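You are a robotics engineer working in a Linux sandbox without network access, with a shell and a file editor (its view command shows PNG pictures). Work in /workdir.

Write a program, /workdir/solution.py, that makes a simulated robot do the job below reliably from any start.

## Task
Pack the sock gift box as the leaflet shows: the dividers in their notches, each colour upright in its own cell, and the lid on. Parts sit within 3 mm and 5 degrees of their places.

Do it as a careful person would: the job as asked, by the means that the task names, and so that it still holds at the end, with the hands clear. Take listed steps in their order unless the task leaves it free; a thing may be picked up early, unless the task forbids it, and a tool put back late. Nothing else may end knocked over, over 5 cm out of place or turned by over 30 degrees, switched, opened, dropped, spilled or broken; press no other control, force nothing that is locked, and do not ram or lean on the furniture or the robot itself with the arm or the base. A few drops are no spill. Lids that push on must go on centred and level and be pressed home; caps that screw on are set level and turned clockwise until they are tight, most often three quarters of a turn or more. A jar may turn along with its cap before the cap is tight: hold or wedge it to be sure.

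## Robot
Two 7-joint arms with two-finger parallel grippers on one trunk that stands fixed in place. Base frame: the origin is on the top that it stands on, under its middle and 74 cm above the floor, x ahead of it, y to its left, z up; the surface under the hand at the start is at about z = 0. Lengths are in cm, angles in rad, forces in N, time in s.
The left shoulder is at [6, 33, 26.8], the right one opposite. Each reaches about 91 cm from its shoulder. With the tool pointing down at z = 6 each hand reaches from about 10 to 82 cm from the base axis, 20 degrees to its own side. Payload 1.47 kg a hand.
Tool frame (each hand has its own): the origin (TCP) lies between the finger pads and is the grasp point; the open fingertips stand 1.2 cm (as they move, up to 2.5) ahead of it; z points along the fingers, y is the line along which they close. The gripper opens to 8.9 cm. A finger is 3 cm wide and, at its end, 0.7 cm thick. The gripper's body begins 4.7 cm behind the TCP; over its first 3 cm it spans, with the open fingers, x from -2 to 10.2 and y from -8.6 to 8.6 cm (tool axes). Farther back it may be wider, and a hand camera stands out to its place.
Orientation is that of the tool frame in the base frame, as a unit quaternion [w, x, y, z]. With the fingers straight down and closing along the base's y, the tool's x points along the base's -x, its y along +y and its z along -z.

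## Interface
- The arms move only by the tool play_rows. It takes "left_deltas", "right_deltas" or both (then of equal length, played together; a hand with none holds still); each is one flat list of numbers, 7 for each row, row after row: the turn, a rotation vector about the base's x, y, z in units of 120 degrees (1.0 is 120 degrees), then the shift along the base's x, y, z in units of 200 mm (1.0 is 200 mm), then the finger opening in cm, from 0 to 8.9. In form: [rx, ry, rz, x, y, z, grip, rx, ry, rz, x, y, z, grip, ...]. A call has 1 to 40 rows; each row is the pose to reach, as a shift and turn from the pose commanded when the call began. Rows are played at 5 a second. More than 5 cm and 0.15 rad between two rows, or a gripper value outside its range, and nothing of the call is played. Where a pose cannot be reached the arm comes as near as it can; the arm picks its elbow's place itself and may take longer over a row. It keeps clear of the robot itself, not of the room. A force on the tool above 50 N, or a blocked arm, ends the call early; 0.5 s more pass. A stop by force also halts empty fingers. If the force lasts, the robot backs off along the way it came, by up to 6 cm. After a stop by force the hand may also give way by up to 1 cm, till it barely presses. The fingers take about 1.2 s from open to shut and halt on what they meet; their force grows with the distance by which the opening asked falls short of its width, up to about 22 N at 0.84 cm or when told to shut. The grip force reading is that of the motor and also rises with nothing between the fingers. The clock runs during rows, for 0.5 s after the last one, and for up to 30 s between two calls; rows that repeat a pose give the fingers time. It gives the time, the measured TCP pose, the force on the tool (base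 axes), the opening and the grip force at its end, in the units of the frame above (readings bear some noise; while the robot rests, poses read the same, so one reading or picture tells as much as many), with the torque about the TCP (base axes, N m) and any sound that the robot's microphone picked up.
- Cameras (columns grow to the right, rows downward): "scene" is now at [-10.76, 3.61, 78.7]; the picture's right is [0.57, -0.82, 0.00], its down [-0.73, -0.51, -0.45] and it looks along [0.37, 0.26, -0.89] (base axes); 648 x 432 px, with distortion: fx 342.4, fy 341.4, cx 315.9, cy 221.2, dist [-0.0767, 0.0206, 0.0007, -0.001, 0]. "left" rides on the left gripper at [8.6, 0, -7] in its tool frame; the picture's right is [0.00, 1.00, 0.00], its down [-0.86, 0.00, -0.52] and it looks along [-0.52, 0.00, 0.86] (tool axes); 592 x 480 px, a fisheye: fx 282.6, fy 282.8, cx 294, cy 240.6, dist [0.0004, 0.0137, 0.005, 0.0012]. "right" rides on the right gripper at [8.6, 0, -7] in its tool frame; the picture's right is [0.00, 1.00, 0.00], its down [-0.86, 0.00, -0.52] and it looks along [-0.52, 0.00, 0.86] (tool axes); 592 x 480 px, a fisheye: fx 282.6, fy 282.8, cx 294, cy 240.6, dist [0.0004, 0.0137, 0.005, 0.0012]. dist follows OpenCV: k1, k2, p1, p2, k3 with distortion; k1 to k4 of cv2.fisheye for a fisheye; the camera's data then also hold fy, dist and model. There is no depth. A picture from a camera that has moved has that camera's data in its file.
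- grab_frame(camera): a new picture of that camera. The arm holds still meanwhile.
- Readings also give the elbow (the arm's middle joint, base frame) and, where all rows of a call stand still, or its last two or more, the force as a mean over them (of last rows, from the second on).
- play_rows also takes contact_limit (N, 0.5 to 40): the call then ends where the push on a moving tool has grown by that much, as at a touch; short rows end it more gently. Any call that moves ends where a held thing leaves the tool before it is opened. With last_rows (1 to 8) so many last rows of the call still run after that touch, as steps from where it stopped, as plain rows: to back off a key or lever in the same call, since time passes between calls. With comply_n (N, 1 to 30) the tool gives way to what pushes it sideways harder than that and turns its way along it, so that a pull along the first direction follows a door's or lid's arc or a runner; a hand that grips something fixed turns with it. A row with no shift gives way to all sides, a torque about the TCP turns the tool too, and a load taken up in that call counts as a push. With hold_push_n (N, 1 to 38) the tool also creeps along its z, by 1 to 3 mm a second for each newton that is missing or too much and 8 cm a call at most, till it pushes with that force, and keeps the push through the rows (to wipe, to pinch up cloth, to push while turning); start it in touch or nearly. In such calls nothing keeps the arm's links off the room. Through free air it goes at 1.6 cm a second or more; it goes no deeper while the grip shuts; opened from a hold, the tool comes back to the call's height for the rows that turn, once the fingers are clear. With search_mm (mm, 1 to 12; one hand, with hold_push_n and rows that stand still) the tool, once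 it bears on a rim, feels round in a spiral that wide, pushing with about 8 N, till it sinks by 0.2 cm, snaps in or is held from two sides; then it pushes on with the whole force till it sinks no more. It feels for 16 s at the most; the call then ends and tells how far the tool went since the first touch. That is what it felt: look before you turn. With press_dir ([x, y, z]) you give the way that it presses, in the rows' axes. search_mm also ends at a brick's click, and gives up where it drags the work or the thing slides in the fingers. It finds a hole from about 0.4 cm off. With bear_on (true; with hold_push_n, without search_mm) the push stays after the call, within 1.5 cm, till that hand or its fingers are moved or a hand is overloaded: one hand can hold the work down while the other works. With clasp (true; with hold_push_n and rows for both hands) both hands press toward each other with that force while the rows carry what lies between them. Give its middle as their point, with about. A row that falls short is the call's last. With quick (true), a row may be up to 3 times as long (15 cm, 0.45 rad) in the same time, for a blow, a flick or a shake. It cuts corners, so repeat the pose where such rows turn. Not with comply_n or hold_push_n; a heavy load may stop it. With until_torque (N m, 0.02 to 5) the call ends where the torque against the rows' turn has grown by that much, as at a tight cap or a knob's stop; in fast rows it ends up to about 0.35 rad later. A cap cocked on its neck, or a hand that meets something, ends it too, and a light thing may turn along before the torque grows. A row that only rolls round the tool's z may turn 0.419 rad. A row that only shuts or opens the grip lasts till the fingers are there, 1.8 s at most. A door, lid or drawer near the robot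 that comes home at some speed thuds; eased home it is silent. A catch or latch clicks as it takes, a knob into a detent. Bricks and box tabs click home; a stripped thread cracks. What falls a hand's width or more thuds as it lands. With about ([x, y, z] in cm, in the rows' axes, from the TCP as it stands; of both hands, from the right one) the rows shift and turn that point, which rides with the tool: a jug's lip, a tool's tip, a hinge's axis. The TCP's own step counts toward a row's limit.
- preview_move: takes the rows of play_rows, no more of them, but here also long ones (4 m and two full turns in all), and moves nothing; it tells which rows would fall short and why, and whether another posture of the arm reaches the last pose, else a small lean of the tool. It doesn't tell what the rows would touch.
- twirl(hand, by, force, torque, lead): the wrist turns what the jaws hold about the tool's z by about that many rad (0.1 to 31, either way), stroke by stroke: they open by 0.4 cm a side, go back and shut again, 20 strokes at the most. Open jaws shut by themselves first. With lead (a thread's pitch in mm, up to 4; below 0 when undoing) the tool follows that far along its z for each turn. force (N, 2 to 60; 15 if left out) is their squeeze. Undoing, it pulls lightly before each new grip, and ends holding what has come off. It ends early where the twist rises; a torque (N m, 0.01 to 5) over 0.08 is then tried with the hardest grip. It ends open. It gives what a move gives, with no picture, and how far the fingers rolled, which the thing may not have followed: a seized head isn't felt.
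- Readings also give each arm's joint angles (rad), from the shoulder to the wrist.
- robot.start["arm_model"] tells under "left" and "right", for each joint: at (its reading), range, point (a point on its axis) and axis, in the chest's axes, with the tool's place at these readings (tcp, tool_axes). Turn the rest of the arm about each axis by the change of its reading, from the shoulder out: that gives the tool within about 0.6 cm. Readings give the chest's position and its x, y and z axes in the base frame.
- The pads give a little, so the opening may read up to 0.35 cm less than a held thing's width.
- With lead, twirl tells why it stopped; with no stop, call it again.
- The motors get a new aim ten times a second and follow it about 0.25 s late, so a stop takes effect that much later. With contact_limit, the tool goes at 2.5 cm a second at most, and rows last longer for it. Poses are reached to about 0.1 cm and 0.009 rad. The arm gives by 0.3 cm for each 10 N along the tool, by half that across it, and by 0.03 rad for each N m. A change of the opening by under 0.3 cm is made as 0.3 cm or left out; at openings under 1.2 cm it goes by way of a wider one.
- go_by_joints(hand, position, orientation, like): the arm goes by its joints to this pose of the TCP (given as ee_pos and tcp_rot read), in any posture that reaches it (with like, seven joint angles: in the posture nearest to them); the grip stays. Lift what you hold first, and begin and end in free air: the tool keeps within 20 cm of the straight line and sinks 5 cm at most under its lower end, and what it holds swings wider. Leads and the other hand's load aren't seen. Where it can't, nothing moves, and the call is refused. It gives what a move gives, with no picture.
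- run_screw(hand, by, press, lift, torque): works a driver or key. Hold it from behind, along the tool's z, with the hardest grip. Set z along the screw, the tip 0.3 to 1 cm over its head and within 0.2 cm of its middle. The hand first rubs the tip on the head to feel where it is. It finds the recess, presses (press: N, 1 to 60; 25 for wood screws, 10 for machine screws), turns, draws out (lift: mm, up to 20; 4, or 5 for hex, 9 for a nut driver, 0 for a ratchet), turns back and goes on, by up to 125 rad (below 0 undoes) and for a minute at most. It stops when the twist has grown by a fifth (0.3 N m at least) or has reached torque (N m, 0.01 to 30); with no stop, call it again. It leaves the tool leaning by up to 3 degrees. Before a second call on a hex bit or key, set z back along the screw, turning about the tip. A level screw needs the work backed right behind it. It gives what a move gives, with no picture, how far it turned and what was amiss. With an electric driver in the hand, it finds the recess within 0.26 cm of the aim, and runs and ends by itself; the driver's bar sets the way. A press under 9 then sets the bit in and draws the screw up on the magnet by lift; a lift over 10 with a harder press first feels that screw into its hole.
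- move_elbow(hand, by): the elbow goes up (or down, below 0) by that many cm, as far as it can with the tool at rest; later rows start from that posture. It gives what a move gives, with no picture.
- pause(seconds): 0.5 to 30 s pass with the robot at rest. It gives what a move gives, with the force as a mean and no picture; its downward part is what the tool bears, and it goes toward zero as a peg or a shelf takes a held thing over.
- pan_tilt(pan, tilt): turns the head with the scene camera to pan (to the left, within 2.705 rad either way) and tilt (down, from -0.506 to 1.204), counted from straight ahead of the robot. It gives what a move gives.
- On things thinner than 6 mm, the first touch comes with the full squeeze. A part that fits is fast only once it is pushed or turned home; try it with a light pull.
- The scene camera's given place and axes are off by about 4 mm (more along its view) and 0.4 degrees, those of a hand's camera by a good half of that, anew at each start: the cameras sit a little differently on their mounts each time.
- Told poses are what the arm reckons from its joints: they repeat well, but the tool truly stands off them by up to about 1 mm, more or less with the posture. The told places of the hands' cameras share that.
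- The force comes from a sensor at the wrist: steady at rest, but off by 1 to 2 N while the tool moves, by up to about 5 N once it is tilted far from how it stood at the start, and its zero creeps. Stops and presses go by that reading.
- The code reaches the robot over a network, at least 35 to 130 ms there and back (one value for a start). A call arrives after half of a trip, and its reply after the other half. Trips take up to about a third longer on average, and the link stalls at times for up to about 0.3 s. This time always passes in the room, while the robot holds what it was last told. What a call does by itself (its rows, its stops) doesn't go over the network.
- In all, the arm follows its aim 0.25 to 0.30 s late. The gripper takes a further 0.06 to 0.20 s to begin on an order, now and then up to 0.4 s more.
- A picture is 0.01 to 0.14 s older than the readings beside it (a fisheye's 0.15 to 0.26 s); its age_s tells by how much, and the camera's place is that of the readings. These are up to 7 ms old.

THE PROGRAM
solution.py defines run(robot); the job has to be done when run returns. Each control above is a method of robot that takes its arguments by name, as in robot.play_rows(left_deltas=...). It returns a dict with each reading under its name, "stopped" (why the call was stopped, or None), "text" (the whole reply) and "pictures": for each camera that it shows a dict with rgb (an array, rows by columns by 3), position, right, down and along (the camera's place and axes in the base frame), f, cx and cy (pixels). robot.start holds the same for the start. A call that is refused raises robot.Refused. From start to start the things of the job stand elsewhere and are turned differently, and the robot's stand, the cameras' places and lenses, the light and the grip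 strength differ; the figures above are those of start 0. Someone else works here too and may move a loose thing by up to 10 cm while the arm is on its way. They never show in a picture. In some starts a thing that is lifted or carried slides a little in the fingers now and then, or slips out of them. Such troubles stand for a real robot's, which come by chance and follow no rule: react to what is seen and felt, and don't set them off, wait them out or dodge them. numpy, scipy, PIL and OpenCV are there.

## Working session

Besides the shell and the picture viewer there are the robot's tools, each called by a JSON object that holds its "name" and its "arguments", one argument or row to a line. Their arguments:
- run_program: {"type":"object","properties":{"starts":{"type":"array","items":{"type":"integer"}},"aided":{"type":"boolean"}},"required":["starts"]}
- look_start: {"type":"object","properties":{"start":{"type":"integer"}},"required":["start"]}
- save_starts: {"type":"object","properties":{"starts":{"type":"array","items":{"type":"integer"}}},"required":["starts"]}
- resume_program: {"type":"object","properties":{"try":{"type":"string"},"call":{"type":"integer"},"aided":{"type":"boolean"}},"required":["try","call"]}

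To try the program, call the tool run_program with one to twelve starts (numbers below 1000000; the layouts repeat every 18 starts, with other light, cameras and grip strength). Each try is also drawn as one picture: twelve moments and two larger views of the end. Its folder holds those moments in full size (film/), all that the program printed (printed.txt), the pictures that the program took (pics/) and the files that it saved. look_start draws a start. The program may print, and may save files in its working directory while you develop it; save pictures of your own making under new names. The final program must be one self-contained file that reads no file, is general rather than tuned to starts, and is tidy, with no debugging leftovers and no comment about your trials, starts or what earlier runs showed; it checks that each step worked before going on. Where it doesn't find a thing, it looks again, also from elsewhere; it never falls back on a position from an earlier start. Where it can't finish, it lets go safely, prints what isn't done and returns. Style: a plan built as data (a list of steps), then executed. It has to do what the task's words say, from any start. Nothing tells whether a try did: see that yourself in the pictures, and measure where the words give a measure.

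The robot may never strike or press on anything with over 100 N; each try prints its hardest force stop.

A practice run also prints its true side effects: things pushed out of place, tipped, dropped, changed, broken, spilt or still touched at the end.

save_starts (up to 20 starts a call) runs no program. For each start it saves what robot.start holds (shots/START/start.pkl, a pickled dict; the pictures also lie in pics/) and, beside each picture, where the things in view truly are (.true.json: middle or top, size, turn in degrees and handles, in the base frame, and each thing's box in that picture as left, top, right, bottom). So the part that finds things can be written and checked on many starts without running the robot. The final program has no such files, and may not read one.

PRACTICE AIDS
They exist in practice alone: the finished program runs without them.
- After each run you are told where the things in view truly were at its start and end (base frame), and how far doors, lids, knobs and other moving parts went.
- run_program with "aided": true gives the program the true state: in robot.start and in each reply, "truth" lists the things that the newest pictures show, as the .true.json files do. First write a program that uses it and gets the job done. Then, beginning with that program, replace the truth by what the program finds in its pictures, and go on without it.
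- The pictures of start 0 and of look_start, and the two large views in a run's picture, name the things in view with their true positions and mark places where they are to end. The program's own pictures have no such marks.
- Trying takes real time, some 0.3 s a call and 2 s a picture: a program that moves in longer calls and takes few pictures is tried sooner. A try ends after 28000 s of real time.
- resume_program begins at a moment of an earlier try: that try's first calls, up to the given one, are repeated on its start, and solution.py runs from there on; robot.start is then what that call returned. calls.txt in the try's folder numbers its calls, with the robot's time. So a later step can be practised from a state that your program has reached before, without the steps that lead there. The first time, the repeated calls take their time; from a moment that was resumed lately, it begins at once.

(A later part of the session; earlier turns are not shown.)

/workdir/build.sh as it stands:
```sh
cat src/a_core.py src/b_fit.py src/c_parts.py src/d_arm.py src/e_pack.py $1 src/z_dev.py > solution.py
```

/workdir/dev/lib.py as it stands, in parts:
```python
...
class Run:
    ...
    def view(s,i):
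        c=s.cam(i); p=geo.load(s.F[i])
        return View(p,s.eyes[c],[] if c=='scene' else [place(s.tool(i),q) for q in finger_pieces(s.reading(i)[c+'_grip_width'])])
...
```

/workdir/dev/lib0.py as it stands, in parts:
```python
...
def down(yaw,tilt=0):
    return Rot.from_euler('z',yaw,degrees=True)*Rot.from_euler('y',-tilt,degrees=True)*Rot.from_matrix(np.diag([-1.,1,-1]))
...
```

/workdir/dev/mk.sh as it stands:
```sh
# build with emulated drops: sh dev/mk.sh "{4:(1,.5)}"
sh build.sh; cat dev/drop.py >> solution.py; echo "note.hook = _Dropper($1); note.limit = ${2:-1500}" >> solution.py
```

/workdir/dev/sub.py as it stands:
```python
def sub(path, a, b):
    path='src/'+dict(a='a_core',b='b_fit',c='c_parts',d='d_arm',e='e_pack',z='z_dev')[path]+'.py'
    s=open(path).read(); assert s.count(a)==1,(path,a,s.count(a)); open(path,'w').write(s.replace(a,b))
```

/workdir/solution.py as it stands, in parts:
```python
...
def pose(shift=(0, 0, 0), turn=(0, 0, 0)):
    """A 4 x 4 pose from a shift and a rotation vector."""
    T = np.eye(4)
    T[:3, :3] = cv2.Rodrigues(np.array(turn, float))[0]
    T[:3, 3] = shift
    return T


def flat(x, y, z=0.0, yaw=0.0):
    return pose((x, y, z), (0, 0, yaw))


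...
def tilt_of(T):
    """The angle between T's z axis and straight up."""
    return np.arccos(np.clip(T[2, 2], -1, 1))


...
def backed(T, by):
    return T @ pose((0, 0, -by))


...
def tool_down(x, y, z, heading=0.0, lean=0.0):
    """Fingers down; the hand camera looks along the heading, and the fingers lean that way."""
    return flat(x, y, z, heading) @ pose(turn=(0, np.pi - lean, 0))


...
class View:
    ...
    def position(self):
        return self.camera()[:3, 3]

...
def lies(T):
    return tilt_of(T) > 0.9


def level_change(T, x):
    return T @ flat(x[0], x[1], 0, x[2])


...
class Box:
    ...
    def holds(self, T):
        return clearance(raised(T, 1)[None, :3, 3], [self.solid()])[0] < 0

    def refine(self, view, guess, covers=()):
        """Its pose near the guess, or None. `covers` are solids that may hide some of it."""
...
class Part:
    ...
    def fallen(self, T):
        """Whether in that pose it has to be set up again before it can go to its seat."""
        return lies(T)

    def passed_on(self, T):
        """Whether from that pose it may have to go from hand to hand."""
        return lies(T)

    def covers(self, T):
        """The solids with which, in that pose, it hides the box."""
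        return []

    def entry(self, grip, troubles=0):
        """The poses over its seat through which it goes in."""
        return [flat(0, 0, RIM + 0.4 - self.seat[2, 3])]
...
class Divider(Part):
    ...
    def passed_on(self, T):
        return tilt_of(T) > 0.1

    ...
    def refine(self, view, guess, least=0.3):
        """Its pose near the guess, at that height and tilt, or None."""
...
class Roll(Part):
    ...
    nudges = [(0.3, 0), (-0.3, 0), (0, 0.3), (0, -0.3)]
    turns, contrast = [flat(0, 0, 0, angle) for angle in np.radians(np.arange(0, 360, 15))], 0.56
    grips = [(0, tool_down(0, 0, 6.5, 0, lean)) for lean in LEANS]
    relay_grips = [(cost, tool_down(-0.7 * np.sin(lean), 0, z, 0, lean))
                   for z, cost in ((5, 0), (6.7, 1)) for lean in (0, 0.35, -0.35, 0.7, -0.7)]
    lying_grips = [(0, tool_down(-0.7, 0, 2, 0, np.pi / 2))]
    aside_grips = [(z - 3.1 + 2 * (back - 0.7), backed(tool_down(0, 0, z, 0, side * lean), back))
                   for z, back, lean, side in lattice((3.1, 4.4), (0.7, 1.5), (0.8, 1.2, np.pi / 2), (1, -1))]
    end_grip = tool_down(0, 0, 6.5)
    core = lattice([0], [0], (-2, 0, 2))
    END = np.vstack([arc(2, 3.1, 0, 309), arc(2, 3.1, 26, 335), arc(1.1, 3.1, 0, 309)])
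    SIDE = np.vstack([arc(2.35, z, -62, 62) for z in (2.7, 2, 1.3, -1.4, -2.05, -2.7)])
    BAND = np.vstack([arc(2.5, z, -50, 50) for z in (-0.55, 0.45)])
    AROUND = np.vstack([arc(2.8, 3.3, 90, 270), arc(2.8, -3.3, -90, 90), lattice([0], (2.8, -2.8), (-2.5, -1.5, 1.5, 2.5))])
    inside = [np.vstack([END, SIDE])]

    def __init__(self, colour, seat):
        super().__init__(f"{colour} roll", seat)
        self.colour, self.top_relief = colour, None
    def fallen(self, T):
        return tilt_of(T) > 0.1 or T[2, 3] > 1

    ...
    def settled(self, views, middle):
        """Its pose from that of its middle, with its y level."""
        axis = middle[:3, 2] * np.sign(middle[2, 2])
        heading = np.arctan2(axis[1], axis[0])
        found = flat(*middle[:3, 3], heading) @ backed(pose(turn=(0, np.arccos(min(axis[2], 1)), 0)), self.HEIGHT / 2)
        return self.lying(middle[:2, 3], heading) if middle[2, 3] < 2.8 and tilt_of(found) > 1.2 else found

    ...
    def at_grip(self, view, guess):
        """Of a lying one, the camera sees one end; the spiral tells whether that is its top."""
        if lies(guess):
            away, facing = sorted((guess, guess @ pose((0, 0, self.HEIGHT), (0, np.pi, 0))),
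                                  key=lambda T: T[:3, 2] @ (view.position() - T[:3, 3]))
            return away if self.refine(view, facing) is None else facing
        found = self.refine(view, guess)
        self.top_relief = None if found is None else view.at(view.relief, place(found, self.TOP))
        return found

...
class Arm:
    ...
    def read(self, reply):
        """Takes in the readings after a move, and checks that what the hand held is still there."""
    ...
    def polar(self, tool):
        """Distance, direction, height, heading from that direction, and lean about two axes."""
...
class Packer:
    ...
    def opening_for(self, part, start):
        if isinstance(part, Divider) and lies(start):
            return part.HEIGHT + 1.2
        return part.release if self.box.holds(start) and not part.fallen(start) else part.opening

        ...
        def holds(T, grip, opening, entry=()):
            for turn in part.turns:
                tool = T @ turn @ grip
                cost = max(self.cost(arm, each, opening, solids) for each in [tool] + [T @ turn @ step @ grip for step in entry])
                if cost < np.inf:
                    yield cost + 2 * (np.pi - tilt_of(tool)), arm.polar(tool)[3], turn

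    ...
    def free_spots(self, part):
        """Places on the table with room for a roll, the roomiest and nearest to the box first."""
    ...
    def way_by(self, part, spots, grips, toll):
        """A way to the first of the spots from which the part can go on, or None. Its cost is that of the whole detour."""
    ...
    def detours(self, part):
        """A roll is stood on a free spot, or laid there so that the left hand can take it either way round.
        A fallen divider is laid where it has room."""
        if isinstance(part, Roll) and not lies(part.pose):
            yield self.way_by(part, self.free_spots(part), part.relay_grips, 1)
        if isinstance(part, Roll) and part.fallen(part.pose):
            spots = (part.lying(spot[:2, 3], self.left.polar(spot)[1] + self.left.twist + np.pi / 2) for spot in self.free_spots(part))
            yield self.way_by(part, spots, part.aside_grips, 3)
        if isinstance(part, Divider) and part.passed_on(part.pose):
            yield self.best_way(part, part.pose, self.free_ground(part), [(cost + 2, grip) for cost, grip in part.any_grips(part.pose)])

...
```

{"name": "run_program", "arguments": {
  "starts": [112,113,114,115,116,117,118,119,120,121,122,123]
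}}

```text
start 112: the program ran to its end; ended at 742 s after 354 calls; force stops 0; side effects: none; picture: runs/040_start112/film.png
truly, at the start (base frame, cm): sock box middle [25.5, 20.0, 2.2], turned -90.0 degrees; long divider middle [23.4, 45.3, 3.1], turned -72.0 degrees; short divider middle [13.7, 42.2, 3.1], turned -72.0 degrees; short divider middle [17.0, 43.2, 3.1], turned -72.0 degrees; short divider middle [20.2, 44.3, 3.1], turned -72.0 degrees; red sock roll middle [30.4, -15.7, 3.1], turned -75.0 degrees; orange sock roll middle [21.1, -14.2, 3.1], turned -61.0 degrees; yellow sock roll middle [45.9, -3.4, 3.1], turned -8.0 degrees; green sock roll middle [11.8, 1.7, 3.1], turned 17.0 degrees; white sock roll middle [26.4, 2.1, 3.1], turned 125.0 degrees; blue sock roll middle [44.6, 8.3, 3.1], turned 142.0 degrees; pink sock roll middle [21.7, -5.9, 3.1], turned -171.0 degrees; purple sock roll middle [35.1, -8.0, 3.1], turned -115.0 degrees; sock box lid middle [42.2, 27.2, 3.2], turned -97.0 degrees; leaflet middle [62.6, 16.7, 13.3], turned -90.0 degrees; taped stock carton middle [58.0, -31.0, 6.5], turned -88.0 degrees
truly, at the end (base frame, cm): sock box middle [24.6, 19.5, 2.2], turned -90.0 degrees; long divider middle [24.7, 19.6, 2.3], turned -90.0 degrees; short divider middle [24.6, 25.3, 2.3], turned 180.0 degrees; short divider middle [24.6, 13.7, 2.3], turned -180.0 degrees; short divider middle [24.7, 19.5, 2.3], turned 180.0 degrees; red sock roll middle [27.6, 28.2, 3.5], turned -44.0 degrees; orange sock roll middle [27.5, 22.5, 3.5], turned -31.0 degrees; yellow sock roll middle [27.5, 16.6, 3.5], turned -68.0 degrees; green sock roll middle [27.5, 10.9, 3.5], turned -58.0 degrees; white sock roll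 middle [21.8, 28.2, 3.5], turned 140.0 degrees; blue sock roll middle [21.8, 22.4, 3.5], turned 172.0 degrees; pink sock roll middle [21.7, 16.6, 3.5], turned -156.0 degrees; purple sock roll middle [21.7, 10.8, 3.5], turned -84.0 degrees; sock box lid middle [24.6, 19.5, 6.2], turned -90.0 degrees; slotted block middle [18.5, 43.7, 1.2], turned -72.0 degrees; taped stock carton middle [58.0, -31.0, 6.5], turned -88.0 degrees
The box is packed and closed.

start 113: the program ran to its end; ended at 870 s after 449 calls; force stops 0; side effects: none; picture: runs/040_start113/film.png
truly, at the start (base frame, cm): sock box middle [26.6, 31.3, 2.2], turned -91.0 degrees; long divider middle [38.3, 61.4, 3.1], turned -87.0 degrees; short divider middle [28.1, 60.9, 3.1], turned -87.0 degrees; short divider middle [31.5, 61.0, 3.1], turned -87.0 degrees; short divider middle [34.9, 61.2, 3.1], turned -87.0 degrees; red sock roll middle [34.5, -4.4, 3.1], turned -105.0 degrees; orange sock roll middle [24.3, -4.9, 3.1], turned -23.0 degrees; yellow sock roll middle [47.5, 3.9, 3.1], turned -15.0 degrees; green sock roll middle [10.6, 15.4, 3.1], turned 30.0 degrees; white sock roll middle [26.8, 11.7, 3.1], turned 98.0 degrees; blue sock roll middle [40.7, 13.7, 3.1], turned 123.0 degrees; pink sock roll middle [15.9, 3.2, 3.1], turned 155.0 degrees; purple sock roll middle [37.0, 5.3, 3.1], turned -126.0 degrees; sock box lid middle [42.5, 32.0, 3.2], turned -90.0 degrees; leaflet middle [61.0, 29.9, 13.3], turned -90.0 degrees; taped stock carton middle [58.0, -21.0, 6.5], turned -88.0 degrees
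truly, at the end (base frame, cm): sock box middle [24.9, 31.8, 2.2], turned -92.0 degrees; long divider middle [24.9, 31.8, 2.3], turned -92.0 degrees; short divider middle [25.1, 37.6, 2.3], turned 178.0 degrees; short divider middle [24.7, 26.0, 2.3], turned 179.0 degrees; short divider middle [25.0, 31.8, 2.3], turned -2.0 degrees; red sock roll middle [28.2, 40.4, 3.5], turned -15.0 degrees; orange sock roll middle [27.9, 34.6, 3.5], turned -10.0 degrees; yellow sock roll middle [27.7, 28.9, 3.5], turned 17.0 degrees; green sock roll middle [27.6, 22.9, 3.5], turned 117.0 degrees; white sock roll middle [22.3, 40.6, 3.5], turned 170.0 degrees; blue sock roll middle [22.1, 34.7, 3.5], turned 150.0 degrees; pink sock roll middle [21.9, 29.0, 3.5], turned 138.0 degrees; purple sock roll middle [21.7, 23.2, 3.5], turned -112.0 degrees; sock box lid middle [25.0, 31.8, 6.2], turned -92.0 degrees; slotted block middle [33.2, 61.1, 1.2], turned -87.0 degrees; taped stock carton middle [58.0, -21.0, 6.5], turned -88.0 degrees
The box is packed and closed.

start 114: the program ran to its end; ended at 733 s after 362 calls; force stops 0; side effects: none; picture: runs/040_start114/film.png
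truly, at the start (base frame, cm): sock box middle [24.2, 20.1, 2.2], turned -80.0 degrees; long divider middle [22.9, 46.3, 3.1], turned -126.0 degrees; short divider middle [14.7, 52.3, 3.1], turned -126.0 degrees; short divider middle [17.4, 50.3, 3.1], turned -126.0 degrees; short divider middle [20.2, 48.3, 3.1], turned -126.0 degrees; red sock roll middle [35.9, -16.5, 3.1], turned -72.0 degrees; orange sock roll middle [27.2, -14.8, 3.1], turned -59.0 degrees; yellow sock roll middle [47.8, -1.6, 3.1], turned 7.0 degrees; green sock roll middle [10.2, 2.8, 3.1], turned 73.0 degrees; white sock roll middle [29.5, 2.6, 3.1], turned 95.0 degrees; blue sock roll middle [43.7, 7.8, 3.1], turned 165.0 degrees; pink sock roll middle [11.9, -8.0, 3.1], turned 155.0 degrees; purple sock roll middle [30.0, -5.6, 3.1], turned -105.0 degrees; sock box lid middle [42.3, 25.3, 3.2], turned -90.0 degrees; leaflet middle [61.9, 18.4, 13.3], turned -91.0 degrees; slotted block middle [18.8, 49.3, 1.2], turned -126.0 degrees
truly, at the end (base frame, cm): sock box middle [24.2, 20.4, 2.2], turned -81.0 degrees; long divider middle [24.2, 20.4, 2.3], turned 99.0 degrees; short divider middle [23.2, 26.2, 2.3], turned -171.0 degrees; short divider middle [24.3, 20.4, 2.3], turned -171.0 degrees; short divider middle [25.1, 14.7, 2.3], turned -170.0 degrees; red sock roll middle [25.6, 29.5, 3.5], turned -32.0 degrees; orange sock roll middle [26.5, 23.8, 3.5], turned -34.0 degrees; yellow sock roll middle [27.5, 18.1, 3.5], turned -43.0 degrees; green sock roll middle [28.5, 12.4, 3.5], turned 7.0 degrees; white sock roll middle [19.9, 28.5, 3.5], turned 120.0 degrees; blue sock roll middle [20.9, 22.8, 3.5], turned -171.0 degrees; pink sock roll middle [21.8, 17.1, 3.5], turned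 149.0 degrees; purple sock roll middle [22.7, 11.4, 3.5], turned -81.0 degrees; sock box lid middle [24.1, 20.4, 6.2], turned -81.0 degrees; slotted block middle [18.9, 49.2, 1.2], turned -126.0 degrees; taped stock carton middle [58.0, -31.0, 6.5], turned -88.0 degrees
The box is packed and closed.

start 115: the program ran to its end; ended at 734 s after 349 calls; force stops 0; side effects: none; picture: runs/040_start115/film.png
truly, at the start (base frame, cm): sock box middle [25.0, 21.0, 2.2], turned -97.0 degrees; long divider middle [22.1, 49.5, 3.1], turned -53.0 degrees; short divider middle [14.0, 43.3, 3.1], turned -53.0 degrees; short divider middle [16.7, 45.3, 3.1], turned -53.0 degrees; short divider middle [19.4, 47.4, 3.1], turned -53.0 degrees; red sock roll middle [33.0, -14.2, 3.1], turned -95.0 degrees; orange sock roll middle [21.9, -14.0, 3.1], turned -79.0 degrees; yellow sock roll middle [45.8, -7.0, 3.1], turned 2.0 degrees; green sock roll middle [21.1, 2.8, 3.1], turned 58.0 degrees; white sock roll middle [29.5, 2.0, 3.1], turned 93.0 degrees; blue sock roll middle [42.7, 1.7, 3.1], turned 121.0 degrees; pink sock roll middle [14.0, -6.6, 3.1], turned -143.0 degrees; purple sock roll middle [30.0, -6.5, 3.1], turned -121.0 degrees; sock box lid middle [41.9, 20.9, 3.2], turned -93.0 degrees; leaflet middle [61.3, 20.3, 13.3], turned -90.0 degrees; slotted block middle [18.0, 46.4, 1.2], turned -53.0 degrees
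truly, at the end (base frame, cm): sock box middle [23.8, 20.8, 2.2], turned -97.0 degrees; long divider middle [23.8, 20.8, 2.3], turned -96.0 degrees; short divider middle [23.1, 15.0, 2.3], turned 174.0 degrees; short divider middle [23.8, 20.8, 2.3], turned 174.0 degrees; short divider middle [24.4, 26.5, 2.3], turned 173.0 degrees; red sock roll middle [27.5, 29.1, 3.5], turned -56.0 degrees; orange sock roll middle [26.9, 23.3, 3.5], turned -55.0 degrees; yellow sock roll middle [26.3, 17.5, 3.5], turned 25.0 degrees; green sock roll middle [25.7, 11.7, 3.5], turned 51.0 degrees; white sock roll middle [21.9, 29.7, 3.5], turned 117.0 degrees; blue sock roll middle [21.2, 24.0, 3.5], turned 114.0 degrees; pink sock roll middle [20.6, 18.2, 3.5], turned -150.0 degrees; purple sock roll middle [19.9, 12.5, 3.5], turned -98.0 degrees; sock box lid middle [23.8, 20.7, 6.2], turned -97.0 degrees; slotted block middle [18.0, 46.4, 1.2], turned -52.0 degrees; taped stock carton middle [58.0, -31.0, 6.5], turned -88.0 degrees
The box is packed and closed.

start 116: the program ran to its end; ended at 762 s after 366 calls; force stops 0; side effects: none; picture: runs/040_start116/film.png
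truly, at the start (base frame, cm): sock box middle [25.1, 23.9, 2.2], turned -90.0 degrees; long divider middle [24.5, 52.2, 3.1], turned -111.0 degrees; short divider middle [15.0, 55.8, 3.1], turned -111.0 degrees; short divider middle [18.2, 54.6, 3.1], turned -111.0 degrees; short divider middle [21.3, 53.4, 3.1], turned -111.0 degrees; red sock roll middle [36.5, -10.5, 3.1], turned -94.0 degrees; orange sock roll middle [17.3, -13.4, 3.1], turned -69.0 degrees; yellow sock roll middle [43.8, -1.3, 3.1], turned -4.0 degrees; green sock roll middle [11.9, 10.5, 3.1], turned 69.0 degrees; white sock roll middle [24.5, 6.5, 3.1], turned 94.0 degrees; blue sock roll middle [44.4, 12.5, 3.1], turned 119.0 degrees; pink sock roll middle [32.2, 6.7, 3.1], turned -173.0 degrees; purple sock roll middle [26.7, -4.9, 3.1], turned -97.0 degrees; sock box lid middle [40.9, 31.9, 3.2], turned -87.0 degrees; leaflet middle [60.6, 18.8, 13.3], turned -89.0 degrees; slotted block middle [19.8, 54.0, 1.2], turned -111.0 degrees
truly, at the end (base frame, cm): sock box middle [24.1, 23.5, 2.2], turned -89.0 degrees; long divider middle [24.1, 23.5, 2.3], turned 91.0 degrees; short divider middle [24.0, 29.3, 2.3], turned -179.0 degrees; short divider middle [24.1, 23.5, 2.3], turned -179.0 degrees; short divider middle [24.3, 17.7, 2.3], turned -178.0 degrees; red sock roll middle [26.8, 32.3, 3.5], turned -62.0 degrees; orange sock roll middle [27.0, 26.6, 3.5], turned -38.0 degrees; yellow sock roll middle [27.1, 20.7, 3.5], turned 87.0 degrees; green sock roll middle [27.2, 14.9, 3.5], turned 55.0 degrees; white sock roll middle [21.0, 32.3, 3.5], turned 126.0 degrees; blue sock roll middle [21.0, 26.4, 3.5], turned 166.0 degrees; pink sock roll middle [21.3, 20.7, 3.5], turned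 -157.0 degrees; purple sock roll middle [21.4, 14.9, 3.5], turned -80.0 degrees; sock box lid middle [24.1, 23.6, 6.2], turned -89.0 degrees; slotted block middle [19.7, 54.0, 1.2], turned -111.0 degrees; taped stock carton middle [58.0, -26.0, 6.5], turned -88.0 degrees
The box is packed and closed.

start 117: the program ran to its end; ended at 748 s after 363 calls; force stops 0; side effects: none; picture: runs/040_start117/film.png
truly, at the start (base frame, cm): sock box middle [24.8, 21.5, 2.2], turned -91.0 degrees; long divider middle [33.2, 49.3, 3.1], turned -117.0 degrees; short divider middle [24.0, 53.9, 3.1], turned -117.0 degrees; short divider middle [27.1, 52.3, 3.1], turned -117.0 degrees; short divider middle [30.1, 50.8, 3.1], turned -117.0 degrees; red sock roll middle [30.3, -16.5, 3.1], turned -116.0 degrees; orange sock roll middle [19.0, -14.9, 3.1], turned -44.0 degrees; yellow sock roll middle [38.8, -6.8, 3.1], turned 6.0 degrees; green sock roll middle [21.8, 3.0, 3.1], turned 63.0 degrees; white sock roll middle [30.0, 1.5, 3.1], turned 98.0 degrees; blue sock roll middle [41.7, 1.5, 3.1], turned 149.0 degrees; pink sock roll middle [18.4, -6.0, 3.1], turned -131.0 degrees; purple sock roll middle [27.7, -7.8, 3.1], turned -108.0 degrees; sock box lid middle [41.8, 19.9, 3.2], turned -83.0 degrees; leaflet middle [62.6, 18.1, 13.3], turned -90.0 degrees; taped stock carton middle [58.0, -31.0, 6.5], turned -88.0 degrees
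truly, at the end (base frame, cm): sock box middle [23.4, 21.2, 2.2], turned -91.0 degrees; long divider middle [23.4, 21.2, 2.3], turned -91.0 degrees; short divider middle [23.6, 27.0, 2.3], turned 178.0 degrees; short divider middle [23.4, 21.2, 2.3], turned 179.0 degrees; short divider middle [23.3, 15.4, 2.3], turned 179.0 degrees; red sock roll middle [26.5, 29.8, 3.5], turned -72.0 degrees; orange sock roll middle [26.4, 24.1, 3.5], turned -15.0 degrees; yellow sock roll middle [26.3, 18.2, 3.5], turned 35.0 degrees; green sock roll middle [26.1, 12.5, 3.5], turned 61.0 degrees; white sock roll middle [20.7, 30.0, 3.5], turned 112.0 degrees; blue sock roll middle [20.5, 24.1, 3.5], turned 178.0 degrees; pink sock roll middle [20.5, 18.3, 3.5], turned -117.0 degrees; purple sock roll middle [20.3, 12.6, 3.5], turned -79.0 degrees; sock box lid middle [23.3, 21.2, 6.2], turned -91.0 degrees; slotted block middle [28.6, 51.5, 1.2], turned -117.0 degrees; taped stock carton middle [58.0, -31.0, 6.5], turned -88.0 degrees
The box is packed and closed.

start 118: the program ran to its end; ended at 820 s after 396 calls; force stops 0; side effects: none; picture: runs/040_start118/film.png
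truly, at the start (base frame, cm): sock box middle [26.2, 20.3, 2.2], turned -98.0 degrees; long divider middle [37.6, 52.2, 3.1], turned -66.0 degrees; short divider middle [28.3, 48.0, 3.1], turned -66.0 degrees; short divider middle [31.4, 49.4, 3.1], turned -66.0 degrees; short divider middle [34.5, 50.8, 3.1], turned -66.0 degrees; red sock roll middle [33.5, -16.0, 3.1], turned -91.0 degrees; orange sock roll middle [12.4, -12.4, 3.1], turned -42.0 degrees; yellow sock roll middle [43.1, -8.2, 3.1], turned -1.0 degrees; green sock roll middle [10.4, 3.4, 3.1], turned 72.0 degrees; white sock roll middle [26.7, 1.9, 3.1], turned 95.0 degrees; blue sock roll middle [42.6, 2.5, 3.1], turned 173.0 degrees; pink sock roll middle [22.3, -5.3, 3.1], turned 167.0 degrees; purple sock roll middle [30.3, -6.9, 3.1], turned -138.0 degrees; sock box lid middle [42.6, 20.8, 3.2], turned -90.0 degrees; slotted block middle [33.0, 50.1, 1.2], turned -66.0 degrees; leaflet middle [61.3, 21.7, 13.3], turned -88.0 degrees
truly, at the end (base frame, cm): sock box middle [25.1, 20.2, 2.2], turned -98.0 degrees; long divider middle [25.1, 20.2, 2.3], turned 82.0 degrees; short divider middle [26.0, 25.9, 2.3], turned 172.0 degrees; short divider middle [25.1, 20.2, 2.3], turned 172.0 degrees; short divider middle [24.3, 14.4, 2.3], turned 172.0 degrees; red sock roll middle [29.1, 28.4, 3.5], turned -55.0 degrees; orange sock roll middle [28.3, 22.7, 3.5], turned -35.0 degrees; yellow sock roll middle [27.5, 16.9, 3.5], turned 22.0 degrees; green sock roll middle [26.7, 11.2, 3.5], turned 109.0 degrees; white sock roll middle [23.4, 29.2, 3.5], turned 117.0 degrees; blue sock roll middle [22.6, 23.5, 3.5], turned 60.0 degrees; pink sock roll middle [21.8, 17.7, 3.5], turned 174.0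 degrees; purple sock roll middle [21.0, 12.0, 3.5], turned -116.0 degrees; sock box lid middle [25.1, 20.2, 6.2], turned -98.0 degrees; taped stock carton middle [58.0, -31.0, 6.5], turned -88.0 degrees; slotted block middle [32.8, 50.1, 1.2], turned -66.0 degrees
The box is packed and closed.

start 119: the program ran to its end; ended at 779 s after 364 calls; force stops 0; side effects: none; picture: runs/040_start119/film.png
truly, at the start (base frame, cm): sock box middle [22.2, 21.9, 2.2], turned -80.0 degrees; long divider middle [25.8, 50.7, 3.1], turned -105.0 degrees; short divider middle [16.0, 53.4, 3.1], turned -105.0 degrees; short divider middle [19.2, 52.5, 3.1], turned -105.0 degrees; short divider middle [22.5, 51.6, 3.1], turned -105.0 degrees; red sock roll middle [33.5, -15.6, 3.1], turned -114.0 degrees; orange sock roll middle [9.8, -2.6, 3.1], turned -10.0 degrees; yellow sock roll middle [46.2, 4.7, 3.1], turned -15.0 degrees; green sock roll middle [21.8, 3.0, 3.1], turned 28.0 degrees; white sock roll middle [30.4, 4.1, 3.1], turned 94.0 degrees; blue sock roll middle [45.7, 12.9, 3.1], turned 131.0 degrees; pink sock roll middle [19.0, -5.1, 3.1], turned 177.0 degrees; purple sock roll middle [35.6, -3.6, 3.1], turned -138.0 degrees; sock box lid middle [40.1, 30.6, 3.2], turned -92.0 degrees; taped stock carton middle [58.0, -31.0, 6.5], turned -88.0 degrees; slotted block middle [20.9, 52.1, 1.2], turned -105.0 degrees
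truly, at the end (base frame, cm): sock box middle [23.6, 20.4, 2.2], turned -81.0 degrees; long divider middle [23.6, 20.4, 2.3], turned 99.0 degrees; short divider middle [22.8, 26.1, 2.3], turned -171.0 degrees; short divider middle [23.6, 20.5, 2.3], turned -171.0 degrees; short divider middle [24.4, 14.7, 2.3], turned -171.0 degrees; red sock roll middle [25.1, 29.4, 3.5], turned -76.0 degrees; orange sock roll middle [25.9, 23.7, 3.5], turned -46.0 degrees; yellow sock roll middle [26.8, 18.0, 3.5], turned -36.0 degrees; green sock roll middle [27.7, 12.3, 3.5], turned 22.0 degrees; white sock roll middle [19.3, 28.6, 3.5], turned 118.0 degrees; blue sock roll middle [20.3, 22.9, 3.5], turned -175.0 degrees; pink sock roll middle [21.1, 17.1, 3.5], turned -175.0 degrees; purple sock roll middle [21.9, 11.4, 3.5], turned -115.0 degrees; sock box lid middle [23.6, 20.4, 6.2], turned -82.0 degrees; slotted block middle [20.7, 52.1, 1.2], turned -106.0 degrees; taped stock carton middle [58.0, -31.0, 6.5], turned -88.0 degrees
The box is packed and closed.

start 120: the program ran to its end; ended at 873 s after 460 calls; force stops 0; side effects: none; picture: runs/040_start120/film.png
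truly, at the start (base frame, cm): sock box middle [24.5, 32.5, 2.2], turned -88.0 degrees; long divider middle [32.1, 60.3, 3.1], turned -77.0 degrees; short divider middle [22.2, 58.1, 3.1], turned -77.0 degrees; short divider middle [25.5, 58.8, 3.1], turned -77.0 degrees; short divider middle [28.8, 59.6, 3.1], turned -77.0 degrees; red sock roll middle [36.1, -6.6, 3.1], turned -122.0 degrees; orange sock roll middle [27.8, -6.3, 3.1], turned -74.0 degrees; yellow sock roll middle [46.1, 11.5, 3.1], turned 5.0 degrees; green sock roll middle [9.5, 20.8, 3.1], turned 82.0 degrees; white sock roll middle [24.7, 11.5, 3.1], turned 97.0 degrees; blue sock roll middle [37.7, 16.2, 3.1], turned 168.0 degrees; pink sock roll middle [16.0, 5.4, 3.1], turned -173.0 degrees; purple sock roll middle [37.6, 6.7, 3.1], turned -83.0 degrees; sock box lid middle [42.3, 34.0, 3.2], turned -90.0 degrees; taped stock carton middle [58.0, -21.0, 6.5], turned -88.0 degrees; leaflet middle [61.7, 32.3, 13.3], turned -92.0 degrees
truly, at the end (base frame, cm): sock box middle [23.5, 32.1, 2.2], turned -89.0 degrees; long divider middle [23.6, 32.2, 2.3], turned -89.0 degrees; short divider middle [23.5, 37.9, 2.3], turned -179.0 degrees; short divider middle [23.6, 32.2, 2.3], turned -179.0 degrees; short divider middle [23.7, 26.4, 2.3], turned -178.0 degrees; red sock roll middle [26.3, 40.9, 3.5], turned -47.0 degrees; orange sock roll middle [26.3, 35.2, 3.5], turned -58.0 degrees; yellow sock roll middle [26.5, 29.3, 3.5], turned 51.0 degrees; green sock roll middle [26.6, 23.5, 3.5], turned 128.0 degrees; white sock roll middle [20.6, 40.8, 3.5], turned 173.0 degrees; blue sock roll middle [20.6, 34.9, 3.5], turned -161.0 degrees; pink sock roll middle [20.8, 29.2, 3.5], turned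 -171.0 degrees; purple sock roll middle [20.9, 23.5, 3.5], turned -67.0 degrees; sock box lid middle [23.6, 32.1, 6.2], turned -89.0 degrees; slotted block middle [27.1, 59.2, 1.2], turned -78.0 degrees; taped stock carton middle [58.0, -21.0, 6.5], turned -88.0 degrees
The box is packed and closed.

start 121: the program ran to its end; ended at 754 s after 368 calls; force stops 0; side effects: none; picture: runs/040_start121/film.png
truly, at the start (base frame, cm): sock box middle [25.5, 28.3, 2.2], turned -84.0 degrees; long divider middle [33.7, 56.6, 3.1], turned -84.0 degrees; short divider middle [23.5, 55.6, 3.1], turned -84.0 degrees; short divider middle [26.9, 55.9, 3.1], turned -84.0 degrees; short divider middle [30.3, 56.3, 3.1], turned -84.0 degrees; red sock roll middle [33.8, -10.5, 3.1], turned -83.0 degrees; orange sock roll middle [22.6, -9.6, 3.1], turned -13.0 degrees; yellow sock roll middle [41.2, -3.0, 3.1], turned 0.0 degrees; green sock roll middle [15.7, 5.6, 3.1], turned 81.0 degrees; white sock roll middle [26.4, 7.3, 3.1], turned 80.0 degrees; blue sock roll middle [40.1, 9.5, 3.1], turned 150.0 degrees; pink sock roll middle [18.7, -1.6, 3.1], turned 169.0 degrees; purple sock roll middle [32.9, -2.8, 3.1], turned -105.0 degrees; sock box lid middle [43.7, 28.2, 3.2], turned -90.0 degrees; leaflet middle [61.7, 25.1, 13.3], turned -91.0 degrees; taped stock carton middle [58.0, -26.0, 6.5], turned -88.0 degrees
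truly, at the end (base frame, cm): sock box middle [24.6, 27.8, 2.2], turned -85.0 degrees; long divider middle [24.6, 27.8, 2.3], turned -85.0 degrees; short divider middle [24.0, 33.6, 2.3], turned -175.0 degrees; short divider middle [24.6, 27.8, 2.3], turned -175.0 degrees; short divider middle [25.2, 22.0, 2.3], turned -175.0 degrees; red sock roll middle [26.7, 36.7, 3.5], turned -47.0 degrees; orange sock roll middle [27.1, 31.0, 3.5], turned 7.0 degrees; yellow sock roll middle [27.7, 25.1, 3.5], turned 35.0 degrees; green sock roll middle [28.2, 19.4, 3.5], turned 71.0 degrees; white sock roll middle [20.9, 36.2, 3.5], turned 144.0 degrees; blue sock roll middle [21.3, 30.4, 3.5], turned 170.0 degrees; pink sock roll middle [21.9, 24.6, 3.5], turned 175.0 degrees; purple sock roll middle [22.5, 18.9, 3.5], turned -84.0 degrees; sock box lid middle [24.6, 27.8, 6.2], turned -85.0 degrees; slotted block middle [28.6, 56.1, 1.2], turned -84.0 degrees; taped stock carton middle [58.0, -26.0, 6.5], turned -88.0 degrees
The box is packed and closed.

start 122: the program ran to its end; ended at 766 s after 382 calls; force stops 0; side effects: none; picture: runs/040_start122/film.png
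truly, at the start (base frame, cm): sock box middle [26.9, 30.0, 2.2], turned -88.0 degrees; long divider middle [26.5, 55.2, 3.1], turned -125.0 degrees; short divider middle [18.1, 61.0, 3.1], turned -125.0 degrees; short divider middle [20.9, 59.1, 3.1], turned -125.0 degrees; short divider middle [23.7, 57.1, 3.1], turned -125.0 degrees; red sock roll middle [35.8, -5.3, 3.1], turned -70.0 degrees; orange sock roll middle [20.7, -6.8, 3.1], turned -54.0 degrees; yellow sock roll middle [46.9, 7.2, 3.1], turned -18.0 degrees; green sock roll middle [10.8, 20.2, 3.1], turned 36.0 degrees; white sock roll middle [24.3, 11.3, 3.1], turned 95.0 degrees; blue sock roll middle [39.0, 8.6, 3.1], turned 137.0 degrees; pink sock roll middle [10.7, 3.8, 3.1], turned -174.0 degrees; purple sock roll middle [22.2, 4.3, 3.1], turned -84.0 degrees; sock box lid middle [42.5, 32.0, 3.2], turned -90.0 degrees; taped stock carton middle [58.0, -21.0, 6.5], turned -88.0 degrees; slotted block middle [22.3, 58.1, 1.2], turned -125.0 degrees
truly, at the end (base frame, cm): sock box middle [25.5, 29.7, 2.2], turned -88.0 degrees; long divider middle [25.5, 29.7, 2.3], turned 92.0 degrees; short divider middle [25.4, 35.5, 2.3], turned -178.0 degrees; short divider middle [25.6, 29.7, 2.3], turned -178.0 degrees; short divider middle [25.8, 23.9, 2.3], turned -178.0 degrees; red sock roll middle [28.1, 38.4, 3.5], turned -38.0 degrees; orange sock roll middle [28.4, 32.6, 3.5], turned -51.0 degrees; yellow sock roll middle [28.6, 26.9, 3.5], turned 44.0 degrees; green sock roll middle [28.8, 21.1, 3.5], turned 83.0 degrees; white sock roll middle [22.3, 38.3, 3.5], turned 172.0 degrees; blue sock roll middle [22.5, 32.4, 3.5], turned 169.0 degrees; pink sock roll middle [22.8, 26.8,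 3.5], turned 128.0 degrees; purple sock roll middle [23.0, 20.9, 3.5], turned -82.0 degrees; sock box lid middle [25.6, 29.6, 6.2], turned -88.0 degrees; slotted block middle [22.3, 58.1, 1.2], turned -125.0 degrees; taped stock carton middle [58.0, -21.0, 6.5], turned -88.0 degrees
The box is packed and closed.

start 123: the program ran to its end; ended at 816 s after 386 calls; force stops 0; side effects: none; picture: runs/040_start123/film.png
truly, at the start (base frame, cm): sock box middle [23.7, 19.5, 2.2], turned -86.0 degrees; long divider middle [21.2, 46.4, 3.1], turned -98.0 degrees; short divider middle [11.1, 47.9, 3.1], turned -98.0 degrees; short divider middle [14.5, 47.4, 3.1], turned -98.0 degrees; short divider middle [17.8, 46.9, 3.1], turned -98.0 degrees; red sock roll middle [33.9, -14.6, 3.1], turned -61.0 degrees; orange sock roll middle [8.2, -5.9, 3.1], turned -19.0 degrees; yellow sock roll middle [38.2, -6.6, 3.1], turned 3.0 degrees; green sock roll middle [21.4, 1.6, 3.1], turned 57.0 degrees; white sock roll middle [29.7, 2.5, 3.1], turned 95.0 degrees; blue sock roll middle [38.6, 5.9, 3.1], turned 166.0 degrees; pink sock roll middle [22.1, -10.2, 3.1], turned -175.0 degrees; purple sock roll middle [30.3, -6.0, 3.1], turned -116.0 degrees; sock box lid middle [41.0, 23.2, 3.2], turned -90.0 degrees; leaflet middle [61.3, 20.2, 13.3], turned -89.0 degrees; slotted block middle [16.2, 47.2, 1.2], turned -98.0 degrees
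truly, at the end (base frame, cm): sock box middle [23.1, 19.1, 2.2], turned -86.0 degrees; long divider middle [23.1, 19.1, 2.3], turned -86.0 degrees; short divider middle [22.8, 24.8, 2.3], turned -176.0 degrees; short divider middle [23.4, 13.2, 2.3], turned -176.0 degrees; short divider middle [23.2, 19.1, 2.3], turned -176.0 degrees; red sock roll middle [25.4, 28.0, 3.5], turned -27.0 degrees; orange sock roll middle [25.9, 22.2, 3.5], turned -45.0 degrees; yellow sock roll middle [26.2, 16.4, 3.5], turned 37.0 degrees; green sock roll middle [26.6, 10.6, 3.5], turned 61.0 degrees; white sock roll middle [19.7, 27.7, 3.5], turned 114.0 degrees; blue sock roll middle [20.0, 21.8, 3.5], turned -176.0 degrees; pink sock roll middle [20.4, 16.0, 3.5], turned -172.0 degrees; purple sock roll middle [20.8, 10.3, 3.5], turned -97.0 degrees; sock box lid middle [23.1, 19.0, 6.2], turned -87.0 degrees; slotted block middle [16.2, 47.2, 1.2], turned -98.0 degrees; taped stock carton middle [58.0, -31.0, 6.5], turned -88.0 degrees
The box is packed and closed.
```

```bash
cd /workdir; cat dev/end.py; ls runs/040_start120; cat runs/040_start120/printed.txt; cat dev/drop.py
```

```text
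# judge the end state of runs from the last truth in the log
import sys,glob,pickle,numpy as np
for d in sorted(glob.glob('runs/'+sys.argv[1]+'*')):
    log=pickle.load(open(d+'/log.pkl','rb')); lean=[(i,k) for i,l in enumerate(log) if isinstance(l[2],dict) for k in l[2] if 'leant' in k or 'knock' in k]
    if lean: print(d,lean[:3])
calls.txt
film
film.png
pics
printed.txt
solution.py
The box is packed and closed.


# ---- development only: emulated drops
class _Dropper:
    """groups: list of (indices to choose from, how many, share of drops that come in the lift)"""
    def __init__(s, groups): s.groups, s.plan, s.n, s.last = groups, None, 0, None
    def __call__(s, r, name, kw):
        if s.plan is None:
            g = np.random.default_rng(int(abs(r.start['left_ee_pos'][0] * 1000 + r.start['right_ee_pos'][1] * 77777)) + int(r.start['pictures']['scene']['rgb'].sum()))
            s.plan = {int(i): ((0, g.uniform(.65, 1)) if g.random() < p else (1, g.uniform(.05, .95))) for idx, n, p in s.groups for i in g.choice(idx, n, False)}
            note('DROPS', s.plan)
        if name != 'play_rows': return None
        p = note.packer
        for arm in p.arms:
            key = arm.name + '_deltas'
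            if key in kw and arm.holding:
                i = p.parts.index(arm.holding)
                if s.last is not p.way: s.last, s.n = p.way, -1
                s.n += 1
                if i in s.plan and s.n >= s.plan[i][0]:
                    rows = np.reshape(kw[key], (-1, 7)).copy()
                    k = int(s.plan.pop(i)[1] * (len(rows) - 3))
                    rows = rows[:k + 3]; rows[k:, 6] = min(arm.width + 2.5, 8.9)
                    r.play_rows(**{key: rows.ravel().tolist()})
                    r.pause(seconds=1)
                    rep = r.play_rows(**{key: [0, 0, 0, 0, 0, 0, 0] * 2})
                    note('DROP', arm.holding.name, s.n, k, rep[arm.name + '_ee_pos'])
                    return dict(rep, stopped='left the tool')
```

View /workdir/runs/040_start120/film.png

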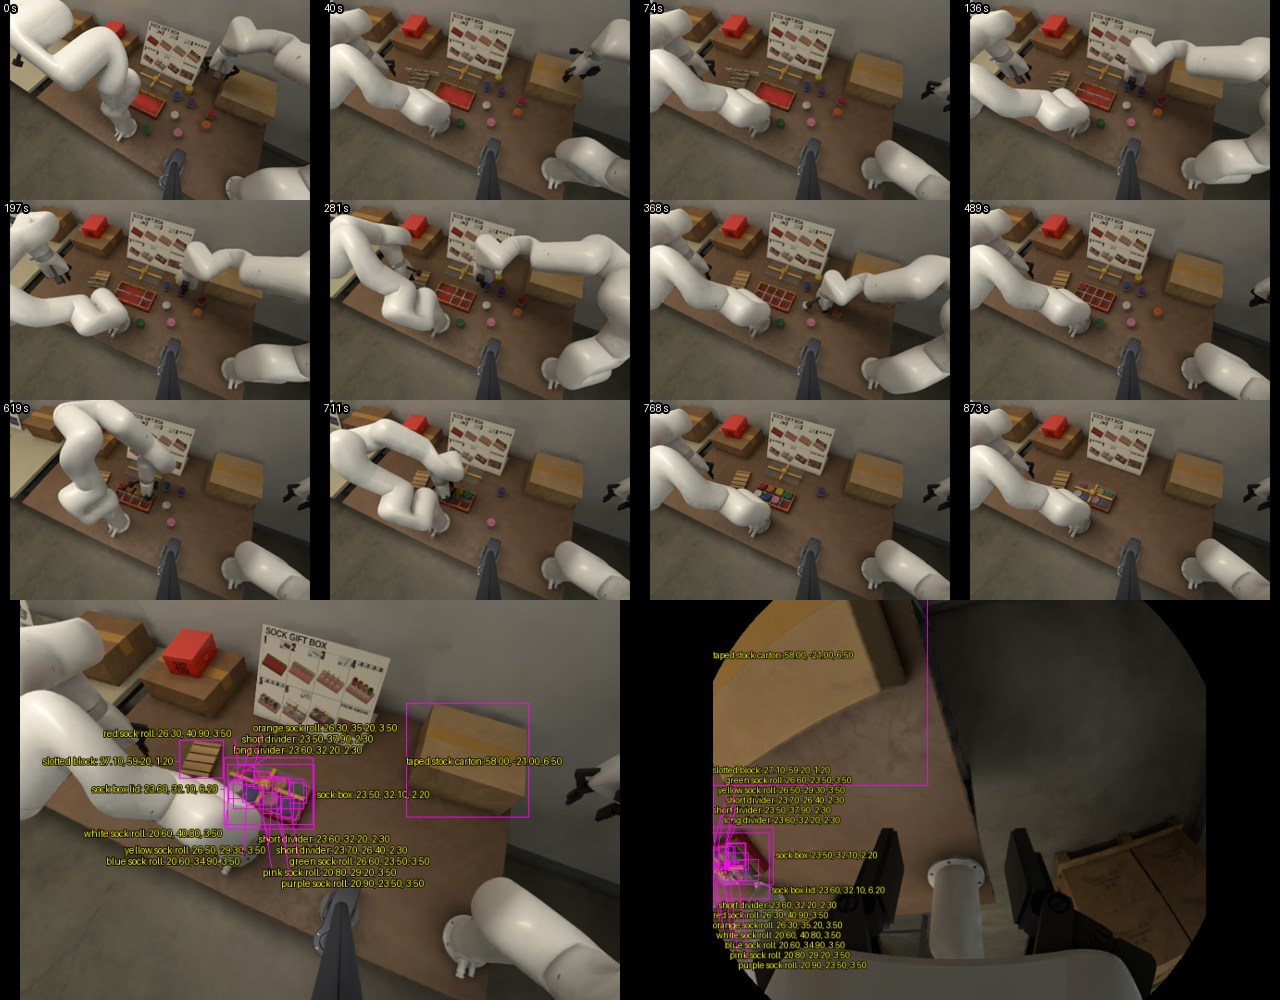

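```bash
cd /workdir && cat dev/sub.py && python - <<'E'
exec(open('dev/sub.py').read())
sub('c','''    end_grip = tool_down(0, 0, 6.5)
''','''    end_grip = tool_down(0, 0, 6.5)
    OVER = pose((0, 0, HEIGHT), (0, np.pi, 0))
''')
sub('c','''    def covers(self, T):
        return [(T, self.shape)]

    def lying(self, middle, heading):
        return flat(*middle, self.RADIUS, heading) @ backed(pose(turn=(0, np.pi / 2, 0)), self.HEIGHT / 2)
''','''    def passed_on(self, T):
        return lies(T) and not on_head(T)

    def covers(self, T):
        return [(T, self.shape)]

    def lying(self, middle, heading, tilt=np.pi / 2):
        height = self.RADIUS * np.sin(tilt) + self.HEIGHT / 2 * abs(np.cos(tilt))
        return flat(*middle, height, heading) @ backed(pose(turn=(0, tilt, 0)), self.HEIGHT / 2)
''')
sub('c','''        """Its pose from that of its middle, with its y level."""''','''        """Its pose from that of its middle, with its y level. If it stands and shows no spiral, it stands on its head."""''')
sub('c','''        return self.lying(middle[:2, 3], heading) if middle[2, 3]''','''        if tilt_of(found) < 0.2 and all(self.refine(view, found) is None for view in views):
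            return found @ self.OVER
        return self.lying(middle[:2, 3], heading) if middle[2, 3]''')
sub('c','''            away, facing = sorted((guess, guess @ pose((0, 0, self.HEIGHT), (0, np.pi, 0))),
                                  key=lambda T: T[:3, 2] @ (view.position() - T[:3, 3]))''','''            away, facing = sorted((guess, guess @ self.OVER), key=lambda T: T[:3, 2] @ (view.position() - T[:3, 3]))''')
sub('c','''def level_change(''','''def on_head(T):
    return tilt_of(T) > 2.8


def level_change(''')
sub('e','''        """A roll is stood on a free spot, or laid there so that the left hand can take it either way round.
        A fallen divider is laid where it has room."""''','''        """A roll is stood on a free spot, or laid there so that the left hand can take it either way round.
        One that stands on its head is set down so far aslant that it lies down. A fallen divider is laid where it has room."""''')
sub('e','''            spots = (part.lying(spot[:2, 3], self.left.polar(spot)[1] + self.left.twist + np.pi / 2) for spot in self.free_spots(part))
            yield self.way_by(part, spots, part.aside_grips, 3)''','''            tilt, grips = np.pi / 2, part.aside_grips
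            if on_head(part.pose):
                tilt, grips = 2.1, [(cost, part.OVER @ grip) for cost, grip in part.relay_grips]
            spots = (part.lying(spot[:2, 3], self.left.polar(spot)[1] + self.left.twist + np.pi / 2, tilt) for spot in self.free_spots(part))
            yield self.way_by(part, spots, grips, 3)''')
sub('e','''self.box.holds(start) and not part.fallen(start) else''','''self.box.holds(start) and (on_head(start) or not part.fallen(start)) else''')
E
sh dev/mk.sh "[(range(4,12),4,.05)]" 1300; python -c "import ast;ast.parse(open('/workdir/solution.py').read())"; tail -1 runs/039_start76/solution.py
```

```text
def sub(path, a, b):
    path='src/'+dict(a='a_core',b='b_fit',c='c_parts',d='d_arm',e='e_pack',z='z_dev')[path]+'.py'
    s=open(path).read(); assert s.count(a)==1,(path,a,s.count(a)); open(path,'w').write(s.replace(a,b))
note.hook = _Dropper([(range(4,12),4,.05)]); note.limit = 1300
```

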